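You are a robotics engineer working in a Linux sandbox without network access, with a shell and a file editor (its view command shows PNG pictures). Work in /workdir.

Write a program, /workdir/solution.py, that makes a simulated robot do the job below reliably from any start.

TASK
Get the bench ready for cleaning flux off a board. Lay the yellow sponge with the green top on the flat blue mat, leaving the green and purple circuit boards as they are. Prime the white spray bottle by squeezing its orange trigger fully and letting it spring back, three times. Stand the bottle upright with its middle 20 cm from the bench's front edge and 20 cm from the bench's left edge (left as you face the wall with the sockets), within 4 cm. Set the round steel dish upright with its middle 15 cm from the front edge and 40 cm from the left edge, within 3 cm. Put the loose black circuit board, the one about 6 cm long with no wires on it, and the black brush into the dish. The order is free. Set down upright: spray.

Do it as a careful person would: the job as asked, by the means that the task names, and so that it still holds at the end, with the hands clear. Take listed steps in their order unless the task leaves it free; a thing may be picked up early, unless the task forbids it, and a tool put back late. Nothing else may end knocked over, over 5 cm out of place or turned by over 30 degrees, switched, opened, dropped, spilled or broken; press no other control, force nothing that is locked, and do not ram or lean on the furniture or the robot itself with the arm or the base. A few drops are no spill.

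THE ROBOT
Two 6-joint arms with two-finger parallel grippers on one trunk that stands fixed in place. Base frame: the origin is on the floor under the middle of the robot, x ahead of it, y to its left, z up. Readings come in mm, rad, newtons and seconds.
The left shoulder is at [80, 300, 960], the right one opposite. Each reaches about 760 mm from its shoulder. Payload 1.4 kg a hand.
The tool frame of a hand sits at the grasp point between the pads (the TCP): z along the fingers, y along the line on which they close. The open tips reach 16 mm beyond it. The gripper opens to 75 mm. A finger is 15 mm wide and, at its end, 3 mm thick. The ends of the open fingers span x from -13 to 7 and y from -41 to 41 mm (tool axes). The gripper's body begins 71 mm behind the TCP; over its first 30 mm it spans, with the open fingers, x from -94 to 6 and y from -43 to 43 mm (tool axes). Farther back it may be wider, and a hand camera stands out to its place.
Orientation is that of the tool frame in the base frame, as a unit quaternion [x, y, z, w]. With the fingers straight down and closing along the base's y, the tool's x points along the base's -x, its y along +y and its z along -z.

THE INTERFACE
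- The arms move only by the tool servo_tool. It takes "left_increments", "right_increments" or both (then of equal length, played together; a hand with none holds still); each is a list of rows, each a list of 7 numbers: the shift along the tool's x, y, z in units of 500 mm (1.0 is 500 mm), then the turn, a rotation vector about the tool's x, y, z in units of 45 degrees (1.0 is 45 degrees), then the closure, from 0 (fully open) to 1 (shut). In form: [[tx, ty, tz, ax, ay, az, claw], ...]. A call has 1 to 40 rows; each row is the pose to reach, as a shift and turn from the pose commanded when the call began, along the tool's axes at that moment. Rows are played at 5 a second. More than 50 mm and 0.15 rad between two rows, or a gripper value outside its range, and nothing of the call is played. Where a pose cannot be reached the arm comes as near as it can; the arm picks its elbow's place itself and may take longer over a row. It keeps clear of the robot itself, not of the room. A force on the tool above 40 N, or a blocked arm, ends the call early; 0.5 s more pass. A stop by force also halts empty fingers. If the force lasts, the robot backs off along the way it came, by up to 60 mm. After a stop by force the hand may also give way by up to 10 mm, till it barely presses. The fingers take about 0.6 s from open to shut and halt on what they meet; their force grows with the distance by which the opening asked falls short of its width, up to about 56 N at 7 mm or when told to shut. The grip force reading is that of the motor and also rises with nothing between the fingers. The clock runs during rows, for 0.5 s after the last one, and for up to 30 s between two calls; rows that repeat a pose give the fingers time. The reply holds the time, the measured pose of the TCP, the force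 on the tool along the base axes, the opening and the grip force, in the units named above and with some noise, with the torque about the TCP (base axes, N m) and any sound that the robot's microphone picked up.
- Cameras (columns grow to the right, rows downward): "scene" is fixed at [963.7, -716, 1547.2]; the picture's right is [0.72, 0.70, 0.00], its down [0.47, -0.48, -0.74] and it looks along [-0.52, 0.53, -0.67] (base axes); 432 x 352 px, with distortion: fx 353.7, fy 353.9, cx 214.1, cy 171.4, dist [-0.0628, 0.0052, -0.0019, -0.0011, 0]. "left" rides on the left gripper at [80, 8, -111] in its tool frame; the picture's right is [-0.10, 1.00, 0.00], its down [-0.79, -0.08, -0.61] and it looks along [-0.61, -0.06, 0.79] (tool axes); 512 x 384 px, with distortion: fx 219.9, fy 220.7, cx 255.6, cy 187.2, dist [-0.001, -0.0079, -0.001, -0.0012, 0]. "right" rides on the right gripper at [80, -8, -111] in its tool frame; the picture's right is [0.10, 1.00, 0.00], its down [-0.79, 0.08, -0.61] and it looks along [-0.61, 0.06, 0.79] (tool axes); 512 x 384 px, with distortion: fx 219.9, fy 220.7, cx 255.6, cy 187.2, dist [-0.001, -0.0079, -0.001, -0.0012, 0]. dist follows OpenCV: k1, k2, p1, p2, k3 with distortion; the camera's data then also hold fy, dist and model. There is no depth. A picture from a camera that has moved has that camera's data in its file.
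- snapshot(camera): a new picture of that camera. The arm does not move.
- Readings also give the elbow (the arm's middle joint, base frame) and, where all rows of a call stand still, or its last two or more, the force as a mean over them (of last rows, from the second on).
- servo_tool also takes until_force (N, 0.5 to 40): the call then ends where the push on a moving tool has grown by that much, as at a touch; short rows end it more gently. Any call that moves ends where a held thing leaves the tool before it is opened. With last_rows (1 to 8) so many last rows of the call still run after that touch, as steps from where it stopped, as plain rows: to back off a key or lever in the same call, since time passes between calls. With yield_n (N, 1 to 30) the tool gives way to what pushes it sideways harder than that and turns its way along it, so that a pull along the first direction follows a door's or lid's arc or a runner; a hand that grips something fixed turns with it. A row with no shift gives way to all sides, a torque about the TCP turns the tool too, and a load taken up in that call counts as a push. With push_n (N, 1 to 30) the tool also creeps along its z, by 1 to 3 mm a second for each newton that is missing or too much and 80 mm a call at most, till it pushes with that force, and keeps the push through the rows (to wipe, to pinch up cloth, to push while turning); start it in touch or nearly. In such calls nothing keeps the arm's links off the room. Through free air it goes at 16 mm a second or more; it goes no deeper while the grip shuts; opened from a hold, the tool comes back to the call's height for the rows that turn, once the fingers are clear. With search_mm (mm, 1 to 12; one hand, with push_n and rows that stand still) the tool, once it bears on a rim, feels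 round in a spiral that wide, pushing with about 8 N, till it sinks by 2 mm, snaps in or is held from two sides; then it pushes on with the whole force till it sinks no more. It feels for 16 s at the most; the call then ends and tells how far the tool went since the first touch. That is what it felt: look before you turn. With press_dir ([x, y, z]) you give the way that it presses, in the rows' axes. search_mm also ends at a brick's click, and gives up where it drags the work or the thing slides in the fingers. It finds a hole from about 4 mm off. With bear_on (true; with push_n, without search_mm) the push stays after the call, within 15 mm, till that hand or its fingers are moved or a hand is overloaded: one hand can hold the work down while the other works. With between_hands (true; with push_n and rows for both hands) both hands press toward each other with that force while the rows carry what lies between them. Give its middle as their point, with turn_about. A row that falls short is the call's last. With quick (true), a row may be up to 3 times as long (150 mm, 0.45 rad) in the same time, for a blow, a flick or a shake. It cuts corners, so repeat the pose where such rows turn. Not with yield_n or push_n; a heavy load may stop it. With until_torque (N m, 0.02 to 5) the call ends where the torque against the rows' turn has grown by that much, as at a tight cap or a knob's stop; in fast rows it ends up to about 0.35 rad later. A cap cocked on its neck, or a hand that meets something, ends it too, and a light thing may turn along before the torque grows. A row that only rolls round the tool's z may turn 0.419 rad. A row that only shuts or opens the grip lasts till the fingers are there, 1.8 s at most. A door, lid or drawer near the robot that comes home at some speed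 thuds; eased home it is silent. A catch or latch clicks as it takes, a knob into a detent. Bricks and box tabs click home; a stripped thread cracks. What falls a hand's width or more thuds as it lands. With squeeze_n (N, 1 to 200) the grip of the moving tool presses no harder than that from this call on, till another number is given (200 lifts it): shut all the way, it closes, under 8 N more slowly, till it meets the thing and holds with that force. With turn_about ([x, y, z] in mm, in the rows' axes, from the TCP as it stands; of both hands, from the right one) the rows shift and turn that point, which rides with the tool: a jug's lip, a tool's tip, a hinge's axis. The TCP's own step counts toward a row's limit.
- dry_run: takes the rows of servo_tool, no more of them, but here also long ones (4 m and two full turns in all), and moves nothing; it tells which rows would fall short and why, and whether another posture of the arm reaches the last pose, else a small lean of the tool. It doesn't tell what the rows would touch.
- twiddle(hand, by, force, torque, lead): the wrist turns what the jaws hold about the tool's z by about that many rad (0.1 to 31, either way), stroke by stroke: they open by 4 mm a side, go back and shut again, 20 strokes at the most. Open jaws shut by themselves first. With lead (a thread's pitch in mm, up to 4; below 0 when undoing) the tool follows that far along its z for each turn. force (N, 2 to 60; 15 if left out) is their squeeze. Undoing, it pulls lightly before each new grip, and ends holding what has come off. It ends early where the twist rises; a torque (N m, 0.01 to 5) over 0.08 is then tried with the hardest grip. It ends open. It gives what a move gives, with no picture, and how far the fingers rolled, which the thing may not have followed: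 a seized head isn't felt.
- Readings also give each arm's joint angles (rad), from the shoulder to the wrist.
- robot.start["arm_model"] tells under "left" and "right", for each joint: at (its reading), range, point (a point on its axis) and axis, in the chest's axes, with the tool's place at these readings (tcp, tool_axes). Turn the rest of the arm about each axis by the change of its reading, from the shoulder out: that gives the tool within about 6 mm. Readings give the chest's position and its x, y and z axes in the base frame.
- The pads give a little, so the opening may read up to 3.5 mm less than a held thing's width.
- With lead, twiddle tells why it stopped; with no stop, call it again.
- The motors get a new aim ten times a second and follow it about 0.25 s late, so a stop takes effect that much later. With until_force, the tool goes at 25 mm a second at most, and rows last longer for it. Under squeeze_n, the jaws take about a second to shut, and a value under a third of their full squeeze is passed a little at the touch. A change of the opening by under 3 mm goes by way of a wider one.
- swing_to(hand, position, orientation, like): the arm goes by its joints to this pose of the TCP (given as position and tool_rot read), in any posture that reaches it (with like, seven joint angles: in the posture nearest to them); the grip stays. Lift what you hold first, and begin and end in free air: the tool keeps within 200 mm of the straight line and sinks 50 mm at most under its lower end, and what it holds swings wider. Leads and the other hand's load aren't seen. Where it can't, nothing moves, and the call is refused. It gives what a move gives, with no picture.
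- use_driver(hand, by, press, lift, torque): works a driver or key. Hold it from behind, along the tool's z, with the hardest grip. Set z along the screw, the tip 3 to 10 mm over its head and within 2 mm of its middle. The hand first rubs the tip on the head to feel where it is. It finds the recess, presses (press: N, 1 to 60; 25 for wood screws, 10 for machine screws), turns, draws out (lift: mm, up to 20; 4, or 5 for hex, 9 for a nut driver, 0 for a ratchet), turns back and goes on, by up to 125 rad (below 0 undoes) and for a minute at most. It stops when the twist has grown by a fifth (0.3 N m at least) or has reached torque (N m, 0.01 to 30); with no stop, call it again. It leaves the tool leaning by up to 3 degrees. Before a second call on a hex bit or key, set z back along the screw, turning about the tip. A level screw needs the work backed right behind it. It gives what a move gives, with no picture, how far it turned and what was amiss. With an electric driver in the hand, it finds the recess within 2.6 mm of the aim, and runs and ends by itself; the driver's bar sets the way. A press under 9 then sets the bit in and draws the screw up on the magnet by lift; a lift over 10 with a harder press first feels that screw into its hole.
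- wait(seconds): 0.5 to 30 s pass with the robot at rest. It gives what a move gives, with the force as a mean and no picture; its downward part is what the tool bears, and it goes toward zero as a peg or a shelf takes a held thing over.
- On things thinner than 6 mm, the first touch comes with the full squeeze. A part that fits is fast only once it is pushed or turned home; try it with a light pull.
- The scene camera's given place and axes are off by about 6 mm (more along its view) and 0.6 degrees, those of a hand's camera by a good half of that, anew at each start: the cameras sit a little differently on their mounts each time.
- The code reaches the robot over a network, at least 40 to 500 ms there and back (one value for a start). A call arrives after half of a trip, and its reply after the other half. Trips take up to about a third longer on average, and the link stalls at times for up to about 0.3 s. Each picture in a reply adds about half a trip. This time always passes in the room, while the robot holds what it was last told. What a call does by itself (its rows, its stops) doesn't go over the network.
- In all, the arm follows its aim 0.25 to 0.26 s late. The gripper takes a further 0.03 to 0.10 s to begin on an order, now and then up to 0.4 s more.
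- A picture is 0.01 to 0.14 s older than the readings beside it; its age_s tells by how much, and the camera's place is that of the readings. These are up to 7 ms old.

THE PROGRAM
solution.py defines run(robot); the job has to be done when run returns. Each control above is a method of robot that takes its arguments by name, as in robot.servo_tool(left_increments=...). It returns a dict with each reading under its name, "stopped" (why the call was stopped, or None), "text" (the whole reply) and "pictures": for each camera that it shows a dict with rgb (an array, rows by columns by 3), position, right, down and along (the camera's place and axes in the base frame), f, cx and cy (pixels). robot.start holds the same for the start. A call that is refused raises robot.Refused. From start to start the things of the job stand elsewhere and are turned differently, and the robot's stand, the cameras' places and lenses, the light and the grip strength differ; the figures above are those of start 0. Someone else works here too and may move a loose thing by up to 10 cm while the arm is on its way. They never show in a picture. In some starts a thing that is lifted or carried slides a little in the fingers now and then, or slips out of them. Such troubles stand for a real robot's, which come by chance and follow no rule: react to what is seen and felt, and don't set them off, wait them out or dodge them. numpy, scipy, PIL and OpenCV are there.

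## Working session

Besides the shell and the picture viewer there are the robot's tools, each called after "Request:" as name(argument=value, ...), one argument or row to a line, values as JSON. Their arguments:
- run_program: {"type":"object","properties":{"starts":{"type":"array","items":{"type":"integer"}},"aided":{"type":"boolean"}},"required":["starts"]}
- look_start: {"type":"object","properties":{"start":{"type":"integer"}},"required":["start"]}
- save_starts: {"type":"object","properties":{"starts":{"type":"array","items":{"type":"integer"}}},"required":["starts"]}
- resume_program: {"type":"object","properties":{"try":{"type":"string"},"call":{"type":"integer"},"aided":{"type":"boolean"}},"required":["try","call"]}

Start 0 reads:
t: 0.0
left_position: [308.6, 299.6, 1031.6]
left_tool_rot: [0.0, 1.0, -0.004, 0.005]
left_force: [-1.0, -0.1, -0.1]
left_moment: [-0.02, -0.04, 0.02]
left_grip_width: 75.0
left_gripper_force: 0.0
left_joint angles: [-0.003, 0.086, 0.0, 1.527, 1.518, 1.562, -0.003]
left_elbow: [105.1, 303.5, 1223.1]
right_position: [284.6, -174.2, 1032.6]
right_tool_rot: [-0.002, 1.0, -0.001, 0.002]
right_force: [-0.6, -0.1, -0.5]
right_moment: [0.0, 0.0, 0.0]
right_grip_width: 75.0
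right_gripper_force: 0.1
right_joint angles: [0.44, 0.11, 0.0, 1.499, 1.531, 1.574, 0.436]
right_elbow: [104.9, -276.7, 1221.9]
chest position: [0.1, -0.0, 960.0]
chest axes: [[1.0, -0.0002, 0.0], [0.0002, 1.0, 0.0], [0.0, 0.0, 1.0]]
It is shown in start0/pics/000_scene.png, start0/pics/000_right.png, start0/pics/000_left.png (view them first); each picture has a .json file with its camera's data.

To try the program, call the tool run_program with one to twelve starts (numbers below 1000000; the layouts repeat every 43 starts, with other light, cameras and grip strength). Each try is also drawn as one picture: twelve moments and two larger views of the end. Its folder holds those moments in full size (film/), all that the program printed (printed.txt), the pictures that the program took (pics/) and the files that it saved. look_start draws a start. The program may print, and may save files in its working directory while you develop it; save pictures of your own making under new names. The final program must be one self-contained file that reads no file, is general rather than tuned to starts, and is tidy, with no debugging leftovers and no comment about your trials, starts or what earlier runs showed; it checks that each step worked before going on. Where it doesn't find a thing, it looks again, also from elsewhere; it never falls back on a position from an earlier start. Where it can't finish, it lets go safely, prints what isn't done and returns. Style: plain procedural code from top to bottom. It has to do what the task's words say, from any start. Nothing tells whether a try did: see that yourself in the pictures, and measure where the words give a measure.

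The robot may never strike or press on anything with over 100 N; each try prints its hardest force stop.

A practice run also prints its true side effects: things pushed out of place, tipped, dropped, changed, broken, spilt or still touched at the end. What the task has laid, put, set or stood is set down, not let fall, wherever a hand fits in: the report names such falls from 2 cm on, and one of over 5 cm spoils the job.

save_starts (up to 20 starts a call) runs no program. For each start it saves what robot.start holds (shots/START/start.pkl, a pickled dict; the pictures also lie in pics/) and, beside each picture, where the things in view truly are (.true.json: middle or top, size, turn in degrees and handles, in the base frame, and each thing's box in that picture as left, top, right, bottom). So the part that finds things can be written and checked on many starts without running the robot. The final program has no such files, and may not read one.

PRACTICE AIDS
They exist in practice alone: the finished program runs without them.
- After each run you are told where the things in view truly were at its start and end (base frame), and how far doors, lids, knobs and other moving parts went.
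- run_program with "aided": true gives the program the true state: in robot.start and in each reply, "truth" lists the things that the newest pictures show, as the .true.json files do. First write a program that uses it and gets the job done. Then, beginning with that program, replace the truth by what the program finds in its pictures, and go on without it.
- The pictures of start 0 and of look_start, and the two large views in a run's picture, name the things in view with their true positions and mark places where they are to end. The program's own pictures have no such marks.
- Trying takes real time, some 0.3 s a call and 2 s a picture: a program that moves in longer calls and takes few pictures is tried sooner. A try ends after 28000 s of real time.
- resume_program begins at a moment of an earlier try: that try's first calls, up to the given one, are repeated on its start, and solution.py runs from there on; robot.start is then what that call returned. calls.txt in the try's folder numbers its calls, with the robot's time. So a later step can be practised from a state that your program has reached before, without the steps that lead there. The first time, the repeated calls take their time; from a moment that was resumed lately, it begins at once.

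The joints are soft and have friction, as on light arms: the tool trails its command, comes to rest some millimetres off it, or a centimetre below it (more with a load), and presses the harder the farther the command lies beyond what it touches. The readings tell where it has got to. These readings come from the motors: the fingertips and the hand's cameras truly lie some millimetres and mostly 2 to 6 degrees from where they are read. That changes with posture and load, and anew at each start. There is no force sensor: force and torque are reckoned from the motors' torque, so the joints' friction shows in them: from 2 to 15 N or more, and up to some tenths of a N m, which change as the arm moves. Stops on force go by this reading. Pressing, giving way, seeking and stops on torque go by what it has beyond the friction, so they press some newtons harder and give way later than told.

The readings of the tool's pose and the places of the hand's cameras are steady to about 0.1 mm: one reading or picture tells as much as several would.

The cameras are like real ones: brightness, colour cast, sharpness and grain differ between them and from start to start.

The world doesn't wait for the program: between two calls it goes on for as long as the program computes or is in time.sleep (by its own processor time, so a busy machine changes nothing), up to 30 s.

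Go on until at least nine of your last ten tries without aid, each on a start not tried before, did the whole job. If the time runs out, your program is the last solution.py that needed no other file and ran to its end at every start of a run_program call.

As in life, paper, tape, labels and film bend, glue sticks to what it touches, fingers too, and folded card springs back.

```bash
cd /workdir; ls -laR . | head -50; cat start0/pics/*.json; nproc; python3 -c "import cv2, scipy, numpy; print(cv2.__version__, scipy.__version__, numpy.__version__)"; pip list 2>/dev/null
```

```text
.:
total 16
drwxr-xr-x  4 agent agent 4096 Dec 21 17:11 .
drwxr-xr-x 22 root  root  4096 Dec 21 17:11 ..
drwxr-xr-x  2 agent agent 4096 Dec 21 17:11 pics
drwxr-xr-x  3 agent agent 4096 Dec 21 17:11 start0

./pics:
total 8
drwxr-xr-x 2 agent agent 4096 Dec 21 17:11 .
drwxr-xr-x 4 agent agent 4096 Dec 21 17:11 ..

./start0:
total 12
drwxr-xr-x 3 agent agent 4096 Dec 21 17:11 .
drwxr-xr-x 4 agent agent 4096 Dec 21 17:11 ..
drwxr-xr-x 2 agent agent 4096 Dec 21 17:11 pics

./start0/pics:
total 708
drwxr-xr-x 2 agent agent   4096 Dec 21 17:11 .
drwxr-xr-x 3 agent agent   4096 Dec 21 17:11 ..
-rw-r--r-- 1 agent agent    275 Jan  1  1970 000_left.json
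-rw-r--r-- 1 agent agent 248091 Jan  1  1970 000_left.png
-rw-r--r-- 1 agent agent    275 Jan  1  1970 000_right.json
-rw-r--r-- 1 agent agent 249396 Jan  1  1970 000_right.png
-rw-r--r-- 1 agent agent    276 Jan  1  1970 000_scene.json
-rw-r--r-- 1 agent agent 202086 Jan  1  1970 000_scene.png
{"position": [227.2, 308.2, 1141.6], "right": [0.0994, 0.995, -0.0065], "down": [0.781, -0.0739, 0.6202], "along": [0.6167, -0.0667, -0.7844], "f": 219.9, "cx": 255.6, "cy": 187.2, "fy": 220.7, "dist": [-0.001, -0.0079, -0.001, -0.0012, 0], "model": "radial", "age_s": 0.031}{"position": [204.0, -182.0, 1143.9], "right": [-0.1003, 0.9949, -0.0013], "down": [0.7844, 0.0799, 0.615], "along": [0.612, 0.0607, -0.7885], "f": 219.9, "cx": 255.6, "cy": 187.2, "fy": 220.7, "dist": [-0.001, -0.0079, -0.001, -0.0012, 0], "model": "radial", "age_s": 0.036}{"position": [963.7, -716.0, 1547.2], "right": [0.7185, 0.6955, 0.0], "down": [0.4658, -0.4812, -0.7426], "along": [-0.5165, 0.5336, -0.6697], "f": 353.7, "cx": 214.1, "cy": 171.4, "fy": 353.9, "dist": [-0.0628, 0.0052, -0.0019, -0.0011, 0], "model": "radial", "age_s": 0.086}2
4.12.0 1.16.1 2.3.5
```

View /workdir/start0/pics/000_scene.png

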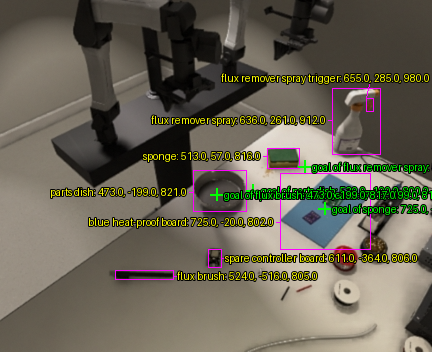

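View /workdir/start0/pics/000_left.png

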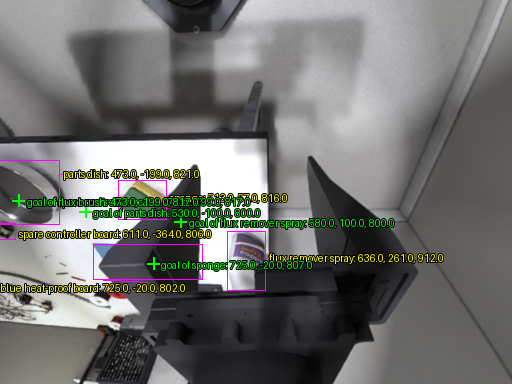

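View /workdir/start0/pics/000_right.png

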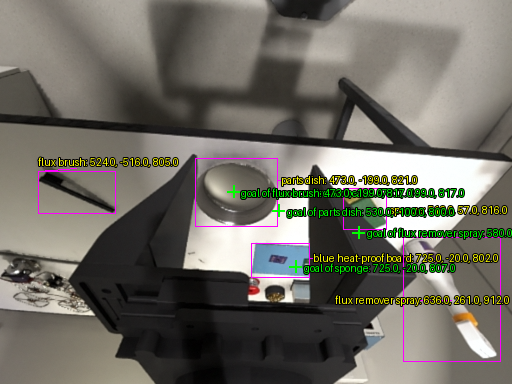

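Request:
save_starts(
  starts=[0,1,2,3,4,5,6,7,8,9,10,11,12,13,14,15,16,17,18,19],
)

```text
shots/0: start.pkl, pics/000_scene.true.json, pics/000_right.true.json, pics/000_left.true.json
shots/1: start.pkl, pics/000_scene.true.json, pics/000_right.true.json, pics/000_left.true.json
shots/2: start.pkl, pics/000_scene.true.json, pics/000_right.true.json, pics/000_left.true.json
shots/3: start.pkl, pics/000_scene.true.json, pics/000_right.true.json, pics/000_left.true.json
shots/4: start.pkl, pics/000_scene.true.json, pics/000_right.true.json, pics/000_left.true.json
shots/5: start.pkl, pics/000_scene.true.json, pics/000_right.true.json, pics/000_left.true.json
shots/6: start.pkl, pics/000_scene.true.json, pics/000_right.true.json, pics/000_left.true.json
shots/7: start.pkl, pics/000_scene.true.json, pics/000_right.true.json, pics/000_left.true.json
shots/8: start.pkl, pics/000_scene.true.json, pics/000_right.true.json, pics/000_left.true.json
shots/9: start.pkl, pics/000_scene.true.json, pics/000_right.true.json, pics/000_left.true.json
shots/10: start.pkl, pics/000_scene.true.json, pics/000_right.true.json, pics/000_left.true.json
shots/11: start.pkl, pics/000_scene.true.json, pics/000_right.true.json, pics/000_left.true.json
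shots/12: start.pkl, pics/000_scene.true.json, pics/000_right.true.json, pics/000_left.true.json
shots/13: start.pkl, pics/000_scene.true.json, pics/000_right.true.json, pics/000_left.true.json
shots/14: start.pkl, pics/000_scene.true.json, pics/000_right.true.json, pics/000_left.true.json
shots/15: start.pkl, pics/000_scene.true.json, pics/000_right.true.json, pics/000_left.true.json
shots/16: start.pkl, pics/000_scene.true.json, pics/000_right.true.json, pics/000_left.true.json
shots/17: start.pkl, pics/000_scene.true.json, pics/000_right.true.json, pics/000_left.true.json
shots/18: start.pkl, pics/000_scene.true.json, pics/000_right.true.json, pics/000_left.true.json
shots/19: start.pkl, pics/000_scene.true.json, pics/000_right.true.json, pics/000_left.true.json
```

Request:
look_start(
  start=1,
)

```text
t: 0.0
left_position: [305.9, 302.1, 884.8]
left_tool_rot: [0.0, 1.0, 0.003, 0.001]
left_force: [-0.1, 0.7, 0.0]
left_moment: [0.0, 0.01, -0.04]
left_grip_width: 75.2
left_gripper_force: 0.1
left_joint angles: [-0.003, 0.138, 0.0, 2.065, 0.937, 1.576, -0.003]
left_elbow: [115.6, 300.8, 1222.3]
right_position: [398.2, -301.3, 884.4]
right_tool_rot: [-0.003, 1.0, -0.004, 0.003]
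right_force: [-0.3, 0.1, -0.5]
right_moment: [-0.01, 0.02, 0.03]
right_grip_width: 75.1
right_gripper_force: 0.1
right_joint angles: [0.002, 0.468, 0.0, 1.628, 1.042, 1.58, -0.005]
right_elbow: [199.2, -301.6, 1190.9]
chest position: [0.1, -0.1, 960.0]
chest axes: [[1.0, 0.0, 0.0], [0.0, 1.0, 0.0], [0.0, 0.0, 1.0]]
pictures: runs/002_start1/pics/000_scene.png, runs/002_start1/pics/000_right.png, runs/002_start1/pics/000_left.png
```

```bash
cd /workdir; ls -R shots/0 runs; cat shots/0/pics/*.true.json; python3 -c "
import pickle
d=pickle.load(open('shots/0/start.pkl','rb'))
for k,v in d.items():
    if k=='pictures':
        for c,p in v.items(): print(c,{a:(b if a!='rgb' else b.shape) for a,b in p.items()})
    else: print(k,v)
"
```

```text
runs:
002_start1

runs/002_start1:
pics

runs/002_start1/pics:
000_left.json
000_left.png
000_right.json
000_right.png
000_scene.json
000_scene.png

shots/0:
pics
start.pkl

shots/0/pics:
000_left.json
000_left.png
000_left.true.json
000_right.json
000_right.png
000_right.true.json
000_scene.json
000_scene.png
000_scene.true.json
{"time_s": 0.0, "things": [{"name": "sponge", "centre": [513.0, 57.0, 816.0], "corners": [[566.0, 67.0, 817.0], [523.0, 110.0, 803.0], [460.0, 46.0, 803.0], [503.0, 4.0, 803.0]], "top_z": 832.0, "box": [118, 180, 166, 219]}, {"name": "blue heat-proof board", "centre": [725.0, -20.0, 802.0], "size": [260.0, 140.0, 4.0], "yaw": -90.0, "tilt": 0, "foot_top_z": [800.0, 804.0], "box": [93, 244, 202, 279]}, {"name": "flux remover spray", "centre": [636.0, 261.0, 912.0], "size": [99.0, 52.0, 225.0], "yaw": -128.0, "tilt": 0, "foot_top_z": [800.0, 1025.0], "box": [227, 231, 265, 290]}, {"name": "flux remover spray trigger", "centre": [655.0, 285.0, 980.0], "handles": [[659.0, 290.0, 975.0]], "moves": "turns", "axis":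 [-0.79, 0.61, 0.0], "pivot": [653.0, 281.0, 1003.0], "now": -0.0, "shut_open": [0.0, 20.0]}, {"name": "bench left corner", "top": [550.0, 70.0, 800.0], "size": [400.0, 280.0], "yaw": -90.0}, {"name": "parts dish", "centre": [473.0, -199.0, 821.0], "size": [150.0, 146.0, 42.0], "yaw": 140.0, "tilt": 0, "foot_top_z": [800.0, 842.0], "box": [-17, 160, 59, 224]}, {"name": "spare controller board", "centre": [611.0, -364.0, 806.0], "size": [52.0, 29.0, 13.0], "yaw": -51.0, "tilt": 0, "foot_top_z": [800.0, 813.0], "box": [-4, 223, 15, 239]}, {"name": "flux brush", "centre": [524.0, -516.0, 805.0], "size": [136.0, 12.0, 18.0], "yaw": -134.0, "tilt": 7, "foot_top_z": [788.0, 822.0]}]}{"time_s": 0.0, "things": [{"name": "sponge", "centre": [513.0, 57.0, 816.0], "corners": [[566.0, 67.0, 817.0], [523.0, 110.0, 803.0], [460.0, 46.0, 803.0], [503.0, 4.0, 803.0]], "top_z": 832.0, "box": [343, 188, 386, 229]}, {"name": "blue heat-proof board", "centre": [725.0, -20.0, 802.0], "size": [260.0, 140.0, 4.0], "yaw": -90.0, "tilt": 0, "foot_top_z": [800.0, 804.0], "box": [251, 243, 309, 277]}, {"name": "flux remover spray", "centre": [636.0, 261.0, 912.0], "size": [99.0, 52.0, 225.0], "yaw": -128.0, "tilt": 0, "foot_top_z": [800.0, 1025.0], "box": [403, 237, 500, 361]}, {"name": "flux remover spray trigger", "centre": [655.0, 285.0, 980.0], "handles": [[659.0, 290.0, 975.0]], "moves": "turns", "axis": [-0.79, 0.61, 0.0], "pivot": [653.0, 281.0, 1003.0], "now": -0.0, "shut_open": [0.0, 20.0]}, {"name": "bench left corner", "top": [550.0, 70.0, 800.0], "size": [400.0, 280.0], "yaw": -90.0}, {"name": "parts dish", "centre": [473.0, -199.0, 821.0], "size": [150.0, 146.0, 42.0], "yaw": 140.0, "tilt": 0, "foot_top_z": [800.0, 842.0], "box": [195, 158, 277, 226]}, {"name": "spare controller board",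 "centre": [611.0, -364.0, 806.0], "size": [52.0, 29.0, 13.0], "yaw": -51.0, "tilt": 0, "foot_top_z": [800.0, 813.0]}, {"name": "flux brush", "centre": [524.0, -516.0, 805.0], "size": [136.0, 12.0, 18.0], "yaw": -134.0, "tilt": 7, "foot_top_z": [788.0, 822.0], "box": [38, 171, 115, 213]}]}{"time_s": 0.0, "things": [{"name": "sponge", "centre": [513.0, 57.0, 816.0], "corners": [[566.0, 67.0, 817.0], [523.0, 110.0, 803.0], [460.0, 46.0, 803.0], [503.0, 4.0, 803.0]], "top_z": 832.0, "box": [267, 148, 299, 168]}, {"name": "blue heat-proof board", "centre": [725.0, -20.0, 802.0], "size": [260.0, 140.0, 4.0], "yaw": -90.0, "tilt": 0, "foot_top_z": [800.0, 804.0], "box": [280, 173, 370, 249]}, {"name": "flux remover spray", "centre": [636.0, 261.0, 912.0], "size": [99.0, 52.0, 225.0], "yaw": -128.0, "tilt": 0, "foot_top_z": [800.0, 1025.0], "box": [332, 88, 380, 154]}, {"name": "flux remover spray trigger", "centre": [655.0, 285.0, 980.0], "handles": [[659.0, 290.0, 975.0]], "moves": "turns", "axis": [-0.79, 0.61, 0.0], "pivot": [653.0, 281.0, 1003.0], "now": -0.0, "shut_open": [0.0, 20.0], "box": [366, 98, 373, 111]}, {"name": "bench left corner", "top": [550.0, 70.0, 800.0], "size": [400.0, 280.0], "yaw": -90.0}, {"name": "parts dish", "centre": [473.0, -199.0, 821.0], "size": [150.0, 146.0, 42.0], "yaw": 140.0, "tilt": 0, "foot_top_z": [800.0, 842.0], "box": [193, 170, 246, 211]}, {"name": "spare controller board", "centre": [611.0, -364.0, 806.0], "size": [52.0, 29.0, 13.0], "yaw": -51.0, "tilt": 0, "foot_top_z": [800.0, 813.0], "box": [208, 249, 221, 267]}, {"name": "flux brush", "centre": [524.0, -516.0, 805.0], "size": [136.0, 12.0, 18.0], "yaw": -134.0, "tilt": 7, "foot_top_z": [788.0, 822.0], "box": [115, 270, 173, 279]}]}stopped None
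text t: 0.0
left_position: [308.6, 299.6, 1031.6]
left_tool_rot: [0.0, 1.0, -0.004, 0.005]
left_force: [-1.0, -0.1, -0.1]
left_moment: [-0.02, -0.04, 0.02]
left_grip_width: 75.0
left_gripper_force: 0.0
left_joint angles: [-0.003, 0.086, 0.0, 1.527, 1.518, 1.562, -0.003]
left_elbow: [105.1, 303.5, 1223.1]
right_position: [284.6, -174.2, 1032.6]
right_tool_rot: [-0.002, 1.0, -0.001, 0.002]
right_force: [-0.6, -0.1, -0.5]
right_moment: [0.0, 0.0, 0.0]
right_grip_width: 75.0
right_gripper_force: 0.1
right_joint angles: [0.44, 0.11, 0.0, 1.499, 1.531, 1.574, 0.436]
right_elbow: [104.9, -276.7, 1221.9]
chest position: [0.1, -0.0, 960.0]
chest axes: [[1.0, -0.0002, 0.0], [0.0002, 1.0, 0.0], [0.0, 0.0, 1.0]]
t 0.0
left_position [308.6, 299.6, 1031.6]
left_tool_rot [0.0, 1.0, -0.004, 0.005]
left_force [-1.0, -0.1, -0.1]
left_moment [-0.02, -0.04, 0.02]
left_grip_width 75.0
left_gripper_force 0.0
left_joint angles [-0.003, 0.086, 0.0, 1.527, 1.518, 1.562, -0.003]
left_elbow [105.1, 303.5, 1223.1]
right_position [284.6, -174.2, 1032.6]
right_tool_rot [-0.002, 1.0, -0.001, 0.002]
right_force [-0.6, -0.1, -0.5]
right_moment [0.0, 0.0, 0.0]
right_grip_width 75.0
right_gripper_force 0.1
right_joint angles [0.44, 0.11, 0.0, 1.499, 1.531, 1.574, 0.436]
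right_elbow [104.9, -276.7, 1221.9]
chest position [0.1, -0.0, 960.0]
chest axes [[1.0, -0.0002, 0.0], [0.0002, 1.0, 0.0], [0.0, 0.0, 1.0]]
scene {'position': array([ 963.7, -716. , 1547.2]), 'right': array([0.7185, 0.6955, 0.    ]), 'down': array([ 0.4658, -0.4812, -0.7426]), 'along': array([-0.5165,  0.5336, -0.6697]), 'f': 353.7, 'cx': 214.1, 'cy': 171.4, 'fy': 353.9, 'dist': array([-0.0628,  0.0052, -0.0019, -0.0011,  0.    ]), 'model': 'radial', 'age_s': 0.086, 'rgb': (352, 432, 3)}
right {'position': array([ 204. , -182. , 1143.9]), 'right': array([-0.1003,  0.9949, -0.0013]), 'down': array([0.7844, 0.0799, 0.615 ]), 'along': array([ 0.612 ,  0.0607, -0.7885]), 'f': 219.9, 'cx': 255.6, 'cy': 187.2, 'fy': 220.7, 'dist': array([-0.001 , -0.0079, -0.001 , -0.0012,  0.    ]), 'model': 'radial', 'age_s': 0.036, 'rgb': (384, 512, 3)}
left {'position': array([ 227.2,  308.2, 1141.6]), 'right': array([ 0.0994,  0.995 , -0.0065]), 'down': array([ 0.781 , -0.0739,  0.6202]), 'along': array([ 0.6167, -0.0667, -0.7844]), 'f': 219.9, 'cx': 255.6, 'cy': 187.2, 'fy': 220.7, 'dist': array([-0.001 , -0.0079, -0.001 , -0.0012,  0.    ]), 'model': 'radial', 'age_s': 0.031, 'rgb': (384, 512, 3)}
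arm_model {'left': {'at': [-0.00367, 0.08604, 0.0, 1.52786, 1.51774, 1.56259, -0.00419], 'range': [[-2.58309, 3.01942], [-1.53589, 2.05949], [0.0, 0.0], [0.03491, 3.05433], [-1.53589, 1.53589], [0.03491, 3.10669], [-2.05949, 2.05949]], 'point': [[60.0, 300.0, -40.9], [80.0, 300.0, 0.0], [80.0, 300.0, 0.0], [102.7, 300.1, 263.0], [350.0, 301.0, 312.4], [390.3, 301.2, 238.8], [351.1, 300.8, 203.1]], 'axis': [[0.0, 0.0, -1.0], [-0.0036, 1.0, 0.0], [0.0, 0.0, 0.0], [-0.0036, 1.0, 0.0], [-0.0036, 1.0, 0.0], [0.9999, 0.0036, 0.01], [-0.0101, 0.0082, 0.9999]], 'slides': [False, False, False, False, False, False, False], 'tcp': [308.4, 299.7, 71.7], 'tool_axes': [[-1.0, 0.0005, -0.0101], [0.0006, 1.0, -0.0082], [0.0101, -0.0082, -0.9999]]}, 'right': {'at': [0.44, 0.10943, 0.0, 1.49871, 1.5303, 1.57411, 0.43581], 'range': [[-2.58309, 3.01942], [-1.53589, 2.05949], [0.0, 0.0], [0.03491, 3.05433], [-1.53589, 1.53589], [0.03491, 3.10669], [-2.05949, 2.05949]], 'point': [[60.0, -300.0, -40.9], [78.1, -291.5, 0.0], [78.1, -291.5, 0.0], [104.2, -279.2, 262.4], [327.7, -173.9, 313.2], [363.7, -157.0, 239.3], [328.1, -173.9, 203.9]], 'axis': [[0.0, 0.0, 1.0], [-0.4259, 0.9048, 0.0], [0.0, 0.0, 0.0], [-0.4259, 0.9048, 0.0], [-0.4259, 0.9048, 0.0], [-0.9048, -0.4259, -0.0031], [0.0042, -0.0017, -1.0]], 'slides': [False, False, False, False, False, False, False], 'tcp': [284.6, -174.3, 72.7], 'tool_axes': [[-1.0, -0.0042, -0.0042], [-0.0042, 1.0, -0.0017], [0.0042, -0.0017, -1.0]]}}
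```

Request:
save_starts(
  starts=[20,21,22,23,24,25,26,27,28,29],
)

```text
shots/20: start.pkl, pics/000_scene.true.json, pics/000_right.true.json, pics/000_left.true.json
shots/21: start.pkl, pics/000_scene.true.json, pics/000_right.true.json, pics/000_left.true.json
shots/22: start.pkl, pics/000_scene.true.json, pics/000_right.true.json, pics/000_left.true.json
shots/23: start.pkl, pics/000_scene.true.json, pics/000_right.true.json, pics/000_left.true.json
shots/24: start.pkl, pics/000_scene.true.json, pics/000_right.true.json, pics/000_left.true.json
shots/25: start.pkl, pics/000_scene.true.json, pics/000_right.true.json, pics/000_left.true.json
shots/26: start.pkl, pics/000_scene.true.json, pics/000_right.true.json, pics/000_left.true.json
shots/27: start.pkl, pics/000_scene.true.json, pics/000_right.true.json, pics/000_left.true.json
shots/28: start.pkl, pics/000_scene.true.json, pics/000_right.true.json, pics/000_left.true.json
shots/29: start.pkl, pics/000_scene.true.json, pics/000_right.true.json, pics/000_left.true.json
```

View /workdir/runs/002_start1/pics/000_scene.png

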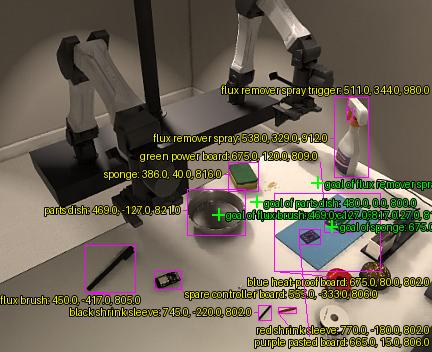

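```bash
cd /workdir; mkdir -p dev; cat > dev/common.py <<'E'
import pickle, json, glob, numpy as np, cv2
def load(s): return pickle.load(open(f'/workdir/shots/{s}/start.pkl','rb'))
def truth(s):
    T={}
    for c in ['left','right','scene']:
        for t in json.load(open(f'/workdir/shots/{s}/pics/000_{c}.true.json'))['things']:
            T[t['name']]=t
    return T
E
python3 - <<'E'
import sys; sys.path.insert(0,'dev')
from common import *
names=set()
for s in range(30):
    T=truth(s); d=load(s); names|=set(T)
    def f(n):
        t=T.get(n)
        if not t: return '-'
        c=t.get('centre',t.get('top'))
        return f"({c[0]:.0f},{c[1]:.0f},{c[2]:.0f}|{t.get('yaw',0):.0f})"
    print(s,'B',f('bench left corner'),'mat',f('blue heat-proof board'),'spg',f('sponge'),'spr',f('flux remover spray'),'dish',f('parts dish'),'pcb',f('spare controller board'),'br',f('flux brush'))
for s in range(30):
    d=load(s);p=d['pictures']['scene']; print(s,d['left_position'],d['right_position'],p['position'],p['along'],p['f'],p['rgb'].shape, d['pictures']['left']['f'],d['pictures']['left']['rgb'].shape,d['chest position'])
print(names)
for k in range(0,30,6):
    ims=[cv2.resize(load(s)['pictures']['scene']['rgb'],(648,528),interpolation=cv2.INTER_CUBIC) for s in range(k,k+6)]
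    cv2.imwrite(f'dev/m{k}.png',np.vstack([np.hstack(ims[:3]),np.hstack(ims[3:])])[:,:,::-1])
E
```

```text
0 B (550,70,800|-90) mat (725,-20,802|-90) spg (513,57,816|0) spr (636,261,912|-128) dish (473,-199,821|140) pcb (611,-364,806|-51) br (524,-516,805|-134)
1 B (500,170,800|-90) mat (675,80,802|-90) spg (386,40,816|0) spr (538,329,912|-29) dish (469,-127,821|-130) pcb (555,-333,806|78) br (450,-417,805|105)
2 B - mat (675,-20,802|-90) spg (525,63,816|0) spr (425,209,912|-1) dish (459,-210,821|130) pcb (633,-193,806|-21) br (498,-402,805|15)
3 B (500,70,800|-90) mat (675,-20,802|-90) spg (399,-77,816|0) spr (468,251,912|83) dish (482,-259,821|-82) pcb (599,-238,806|-91) br (505,-459,805|-104)
4 B (550,170,800|-90) mat (725,80,802|-90) spg (432,173,816|0) spr (524,314,912|-55) dish (535,-70,821|-10) pcb (721,-115,806|107) br (440,-328,805|7)
5 B (550,170,800|-90) mat (725,80,802|-90) spg (544,121,816|0) spr (623,321,912|-111) dish (432,-316,821|91) pcb (584,-117,806|81) br (576,-426,805|73)
6 B (500,120,800|-90) mat (675,30,802|-90) spg (369,-20,816|0) spr (486,179,912|6) dish (438,-185,821|-177) pcb (613,-178,806|99) br (580,-359,805|117)
7 B (500,170,800|-90) mat (675,80,802|-90) spg (445,123,816|0) spr (442,285,912|100) dish (413,-163,821|-1) pcb (566,-312,806|72) br (475,-411,805|85)
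8 B (500,120,800|-90) mat (675,30,802|-90) spg (502,27,816|0) spr (506,223,912|-147) dish (462,-153,821|164) pcb (573,-311,806|23) br (401,-469,805|35)
9 B (500,120,800|-90) mat (675,30,802|-90) spg (461,-27,816|0) spr (385,211,912|15) dish (435,-262,821|-160) pcb (577,-264,806|92) br (507,-518,805|16)
10 B (450,70,800|-90) mat (625,-20,802|-90) spg (434,-45,816|0) spr (399,166,912|-19) dish (364,-241,821|-75) pcb (553,-326,806|129) br (504,-324,805|-92)
11 B (500,120,800|-90) mat (675,30,802|-90) spg (400,87,816|0) spr (555,255,912|-88) dish (414,-254,821|153) pcb (599,-323,806|-154) br (476,-427,805|-155)
12 B (500,170,800|-90) mat (675,80,802|-90) spg (364,74,816|0) spr (519,270,912|-102) dish (472,-190,821|-175) pcb (675,-93,806|66) br (457,-428,805|-134)
13 B (550,170,800|-90) mat (725,80,802|-90) spg (500,179,816|0) spr (468,309,912|-59) dish (443,-110,821|-102) pcb (612,-262,806|-46) br (610,-403,805|-115)
14 B (500,170,800|-90) mat (675,80,802|-90) spg (361,132,816|0) spr (437,303,912|-91) dish (412,-134,821|-129) pcb (579,-154,806|119) br (512,-404,805|88)
15 B (550,170,800|-90) mat (725,80,802|-90) spg (428,201,816|0) spr (423,340,912|-114) dish (442,-300,821|169) pcb (640,-160,806|55) br (629,-356,805|81)
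16 B (550,170,800|-90) mat (733,65,802|87) spg (539,37,816|0) spr (486,291,912|-178) dish (478,-280,821|-85) pcb (645,-326,806|-174) br (586,-378,805|95)
17 B (550,170,800|-90) mat (725,80,802|-90) spg (533,206,816|0) spr (419,336,912|-3) dish (467,-82,821|-105) pcb (653,-261,806|115) br (427,-383,805|-130)
18 B (550,120,800|-90) mat (721,-18,802|92) spg (529,-13,816|0) spr (507,229,912|-94) dish (504,-197,821|-133) pcb (643,-220,806|-74) br (543,-428,805|-179)
19 B (550,170,800|-90) mat (725,80,802|-90) spg (459,142,816|0) spr (626,357,912|-16) dish (432,-116,821|93) pcb (633,-191,806|81) br (414,-287,805|-89)
20 B (450,170,800|-90) mat (625,80,802|-90) spg (310,76,816|0) spr (472,349,912|-62) dish (415,-97,821|-5) pcb (545,-117,806|-78) br (356,-261,805|-49)
21 B (450,170,800|-90) mat (625,80,802|-90) spg (463,115,816|0) spr (436,331,912|160) dish (370,-77,821|147) pcb (555,-261,806|7) br (515,-440,805|-93)
22 B (550,120,800|-90) mat (731,72,802|90) spg (557,-10,816|0) spr (588,227,912|75) dish (518,-238,821|47) pcb (711,-132,806|-47) br (452,-423,805|153)
23 B (500,70,800|-90) mat (675,-20,802|-90) spg (479,-6,816|0) spr (596,251,912|-107) dish (436,-167,821|-86) pcb (548,-404,806|-165) br (509,-312,805|-137)
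24 B (550,70,800|-90) mat (725,-20,802|-90) spg (546,44,816|0) spr (567,160,912|-172) dish (481,-225,821|22) pcb (625,-238,806|10) br (568,-438,805|-36)
25 B (500,170,800|-90) mat (675,80,802|-90) spg (454,152,816|0) spr (446,258,912|174) dish (457,-128,821|-78) pcb (606,-256,806|78) br (569,-416,805|81)
26 B (500,120,800|-90) mat (675,30,802|-90) spg (519,33,816|0) spr (552,276,912|-3) dish (428,-168,821|-57) pcb (576,-379,806|72) br (442,-394,805|73)
27 B (500,220,800|-90) mat (675,130,802|-90) spg (409,88,816|0) spr (472,406,912|-13) dish (394,-236,821|-11) pcb (569,-161,806|-93) br (444,-415,805|39)
28 B (500,120,800|-90) mat (675,30,802|-90) spg (401,85,816|0) spr (417,236,912|70) dish (430,-217,821|-168) pcb (569,-273,806|28) br (548,-403,805|10)
29 B (550,170,800|-90) mat (725,80,802|-90) spg (451,87,816|0) spr (525,348,912|-118) dish (456,-115,821|-54) pcb (610,-277,806|-112) br (433,-410,805|-104)
0 [308.6, 299.6, 1031.6] [284.6, -174.2, 1032.6] [ 963.7 -716.  1547.2] [-0.5165  0.5336 -0.6697] 353.7 (352, 432, 3) 219.9 (384, 512, 3) [0.1, -0.0, 960.0]
1 [305.9, 302.1, 884.8] [398.2, -301.3, 884.4] [1012.4 -567.8 1474.2] [-0.6323  0.495  -0.5959] 368.2 (352, 432, 3) 219.9 (384, 512, 3) [0.1, -0.1, 960.0]
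2 [307.0, 300.2, 1030.8] [249.2, -109.0, 1032.4] [1039.8 -556.4 1408.3] [-0.6989  0.4598 -0.5479] 390.7 (352, 432, 3) 219.9 (384, 512, 3) [0.1, -0.0, 959.9]
3 [306.6, 300.1, 1032.3] [311.2, -240.9, 1032.1] [ 641.6 -850.3 1509.7] [-0.2461  0.72   -0.6489] 320.1 (352, 432, 3) 219.9 (384, 512, 3) [0.0, 0.0, 960.2]
4 [243.2, 475.1, 1031.9] [396.7, -300.4, 884.4] [ 545.3 -715.6 1524.2] [-0.1522  0.7408 -0.6543] 349.7 (352, 432, 3) 219.9 (384, 512, 3) [0.0, -0.0, 960.0]
5 [266.1, 456.9, 1030.4] [250.7, -109.9, 1032.3] [1068.4 -513.4 1637.3] [-0.5603  0.4173 -0.7155] 383.2 (352, 432, 3) 219.9 (384, 512, 3) [0.0, 0.1, 960.0]
6 [305.7, 301.9, 1031.5] [283.3, -173.5, 1032.4] [ 516.8 -736.3 1542.4] [-0.0967  0.6984 -0.7092] 328.4 (352, 432, 3) 219.9 (384, 512, 3) [0.0, -0.1, 960.1]
7 [260.6, 457.9, 1031.1] [244.7, -126.7, 1035.9] [1009.  -153.3 1763. ] [-0.5655  0.0947 -0.8193] 391.8 (352, 432, 3) 219.9 (384, 512, 3) [-0.1, -0.1, 960.0]
8 [305.9, 300.2, 1033.4] [275.5, -186.5, 1033.1] [ 978.3 -181.2 1720.7] [-0.5465  0.0714 -0.8344] 374.7 (352, 432, 3) 219.9 (384, 512, 3) [0.1, -0.1, 960.1]
9 [306.0, 298.6, 1032.2] [243.9, -121.0, 1033.6] [ 722.5 -722.3 1626.8] [-0.338   0.5582 -0.7577] 297.7 (352, 432, 3) 219.9 (384, 512, 3) [0.2, -0.0, 960.1]
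10 [305.8, 299.9, 1033.4] [268.3, -199.6, 1032.8] [ 608.  -643.6 1537.2] [-0.2464  0.6398 -0.7279] 325.4 (352, 432, 3) 219.9 (384, 512, 3) [-0.1, -0.1, 959.8]
11 [306.4, 298.5, 1031.7] [287.0, -168.5, 1032.5] [1065.5   44.2 1603.4] [-0.652  -0.1079 -0.7505] 364.2 (352, 432, 3) 219.9 (384, 512, 3) [-0.1, -0.0, 960.1]
12 [240.1, 128.1, 1033.3] [397.8, -302.3, 884.7] [ 920.2 -430.7 1653. ] [-0.5558  0.3315 -0.7624] 355.8 (352, 432, 3) 219.9 (384, 512, 3) [-0.1, -0.0, 960.1]
13 [256.8, 466.5, 1031.3] [240.0, -126.4, 1033.2] [1048.3  579.9 1543.3] [-0.6129 -0.4965 -0.6148] 348.1 (352, 432, 3) 219.9 (384, 512, 3) [-0.0, 0.2, 960.0]
14 [253.1, 105.4, 1032.2] [398.1, -302.6, 884.6] [1049.5  233.8 1579.6] [-0.6448 -0.2564 -0.7201] 368.6 (352, 432, 3) 219.9 (384, 512, 3) [-0.1, -0.1, 960.1]
15 [256.6, 460.4, 1031.7] [250.0, -111.3, 1031.8] [1055.5 -316.6 1652. ] [-0.6176  0.2711 -0.7383] 354.9 (352, 432, 3) 219.9 (384, 512, 3) [-0.2, -0.2, 959.9]
16 [300.3, 244.0, 884.5] [242.3, -130.7, 1035.5] [ 701.5 -531.2 1726.6] [-0.2478  0.4648 -0.85  ] 305.5 (352, 432, 3) 219.9 (384, 512, 3) [0.2, -0.0, 959.9]
17 [498.1, 299.3, 888.3] [397.1, -302.3, 884.7] [ 813.3 -763.4 1484. ] [-0.4568  0.669  -0.5863] 377.9 (352, 432, 3) 219.9 (384, 512, 3) [-0.0, -0.1, 960.0]
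18 [305.6, 300.0, 1032.0] [248.8, -114.0, 1032.1] [ 973.3  528.2 1456.4] [-0.5807 -0.5781 -0.5733] 406.0 (352, 432, 3) 219.9 (384, 512, 3) [0.1, 0.1, 959.8]
19 [248.2, 474.8, 1032.1] [397.1, -301.9, 884.6] [1050.7 -401.1 1586.8] [-0.5992  0.3943 -0.6967] 350.3 (352, 432, 3) 219.9 (384, 512, 3) [-0.0, 0.0, 960.0]
20 [282.7, 175.7, 1033.0] [396.8, -303.1, 884.8] [1004.7  265.5 1568.9] [-0.6787 -0.1979 -0.7073] 406.6 (352, 432, 3) 219.9 (384, 512, 3) [-0.2, 0.0, 960.0]
21 [254.0, 468.7, 1030.1] [251.6, -107.8, 1032.1] [ 342.6 -860.8 1454.8] [ 0.0693  0.7974 -0.5994] 318.9 (352, 432, 3) 219.9 (384, 512, 3) [-0.0, 0.1, 959.9]
22 [305.9, 300.4, 1033.7] [242.0, -131.6, 1035.9] [ 391.3 -814.2 1483.7] [ 0.0253  0.7747 -0.6319] 332.4 (352, 432, 3) 219.9 (384, 512, 3) [0.1, -0.1, 960.0]
23 [306.3, 299.9, 1032.5] [279.3, -183.3, 1032.7] [1053.5 -229.9 1601.7] [-0.616   0.2189 -0.7567] 385.8 (352, 432, 3) 219.9 (384, 512, 3) [-0.0, 0.1, 960.0]
24 [398.5, 300.6, 884.0] [294.4, -164.3, 1034.9] [ 972.9 -843.2 1848.2] [-0.4059  0.5383 -0.7386] 443.2 (352, 432, 3) 219.9 (384, 512, 3) [0.1, -0.2, 959.8]
25 [305.7, 299.7, 1033.0] [247.9, -116.5, 1033.7] [ 884.   594.8 1479.2] [-0.5118 -0.6063 -0.6087] 405.0 (352, 432, 3) 219.9 (384, 512, 3) [0.1, 0.1, 960.2]
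26 [248.0, 111.9, 1033.1] [290.9, -169.8, 1035.3] [ 916.2 -849.8 1836.7] [-0.3995  0.5729 -0.7157] 452.1 (352, 432, 3) 219.9 (384, 512, 3) [-0.2, -0.1, 960.0]
27 [290.4, 165.1, 1031.6] [397.3, -299.6, 884.6] [ 454.7 -868.6 1933.3] [-0.0293  0.6334 -0.7733] 378.5 (352, 432, 3) 219.9 (384, 512, 3) [-0.1, -0.1, 959.8]
28 [305.8, 300.4, 1032.9] [246.7, -118.0, 1033.2] [1056.   412.  1422.7] [-0.6772 -0.4706 -0.5657] 379.5 (352, 432, 3) 219.9 (384, 512, 3) [-0.0, -0.0, 960.0]
29 [288.7, 165.1, 1032.5] [397.2, -302.5, 884.4] [1072.4   88.1 1726.8] [-0.5913 -0.0873 -0.8017] 364.3 (352, 432, 3) 219.9 (384, 512, 3) [-0.2, -0.0, 960.1]
{'soldering iron', 'parts dish', 'black shrink sleeve', 'flux brush', 'red shrink sleeve', 'purple pasted board', 'sponge', 'solder reel', 'black wire spool', 'M3 screw', 'motor driver board', 'iron cord', 'blue heat-proof board', 'green power board', 'flux remover spray', 'flux remover spray trigger', 'spare controller board', 'bench left corner', 'iron stand'}
```

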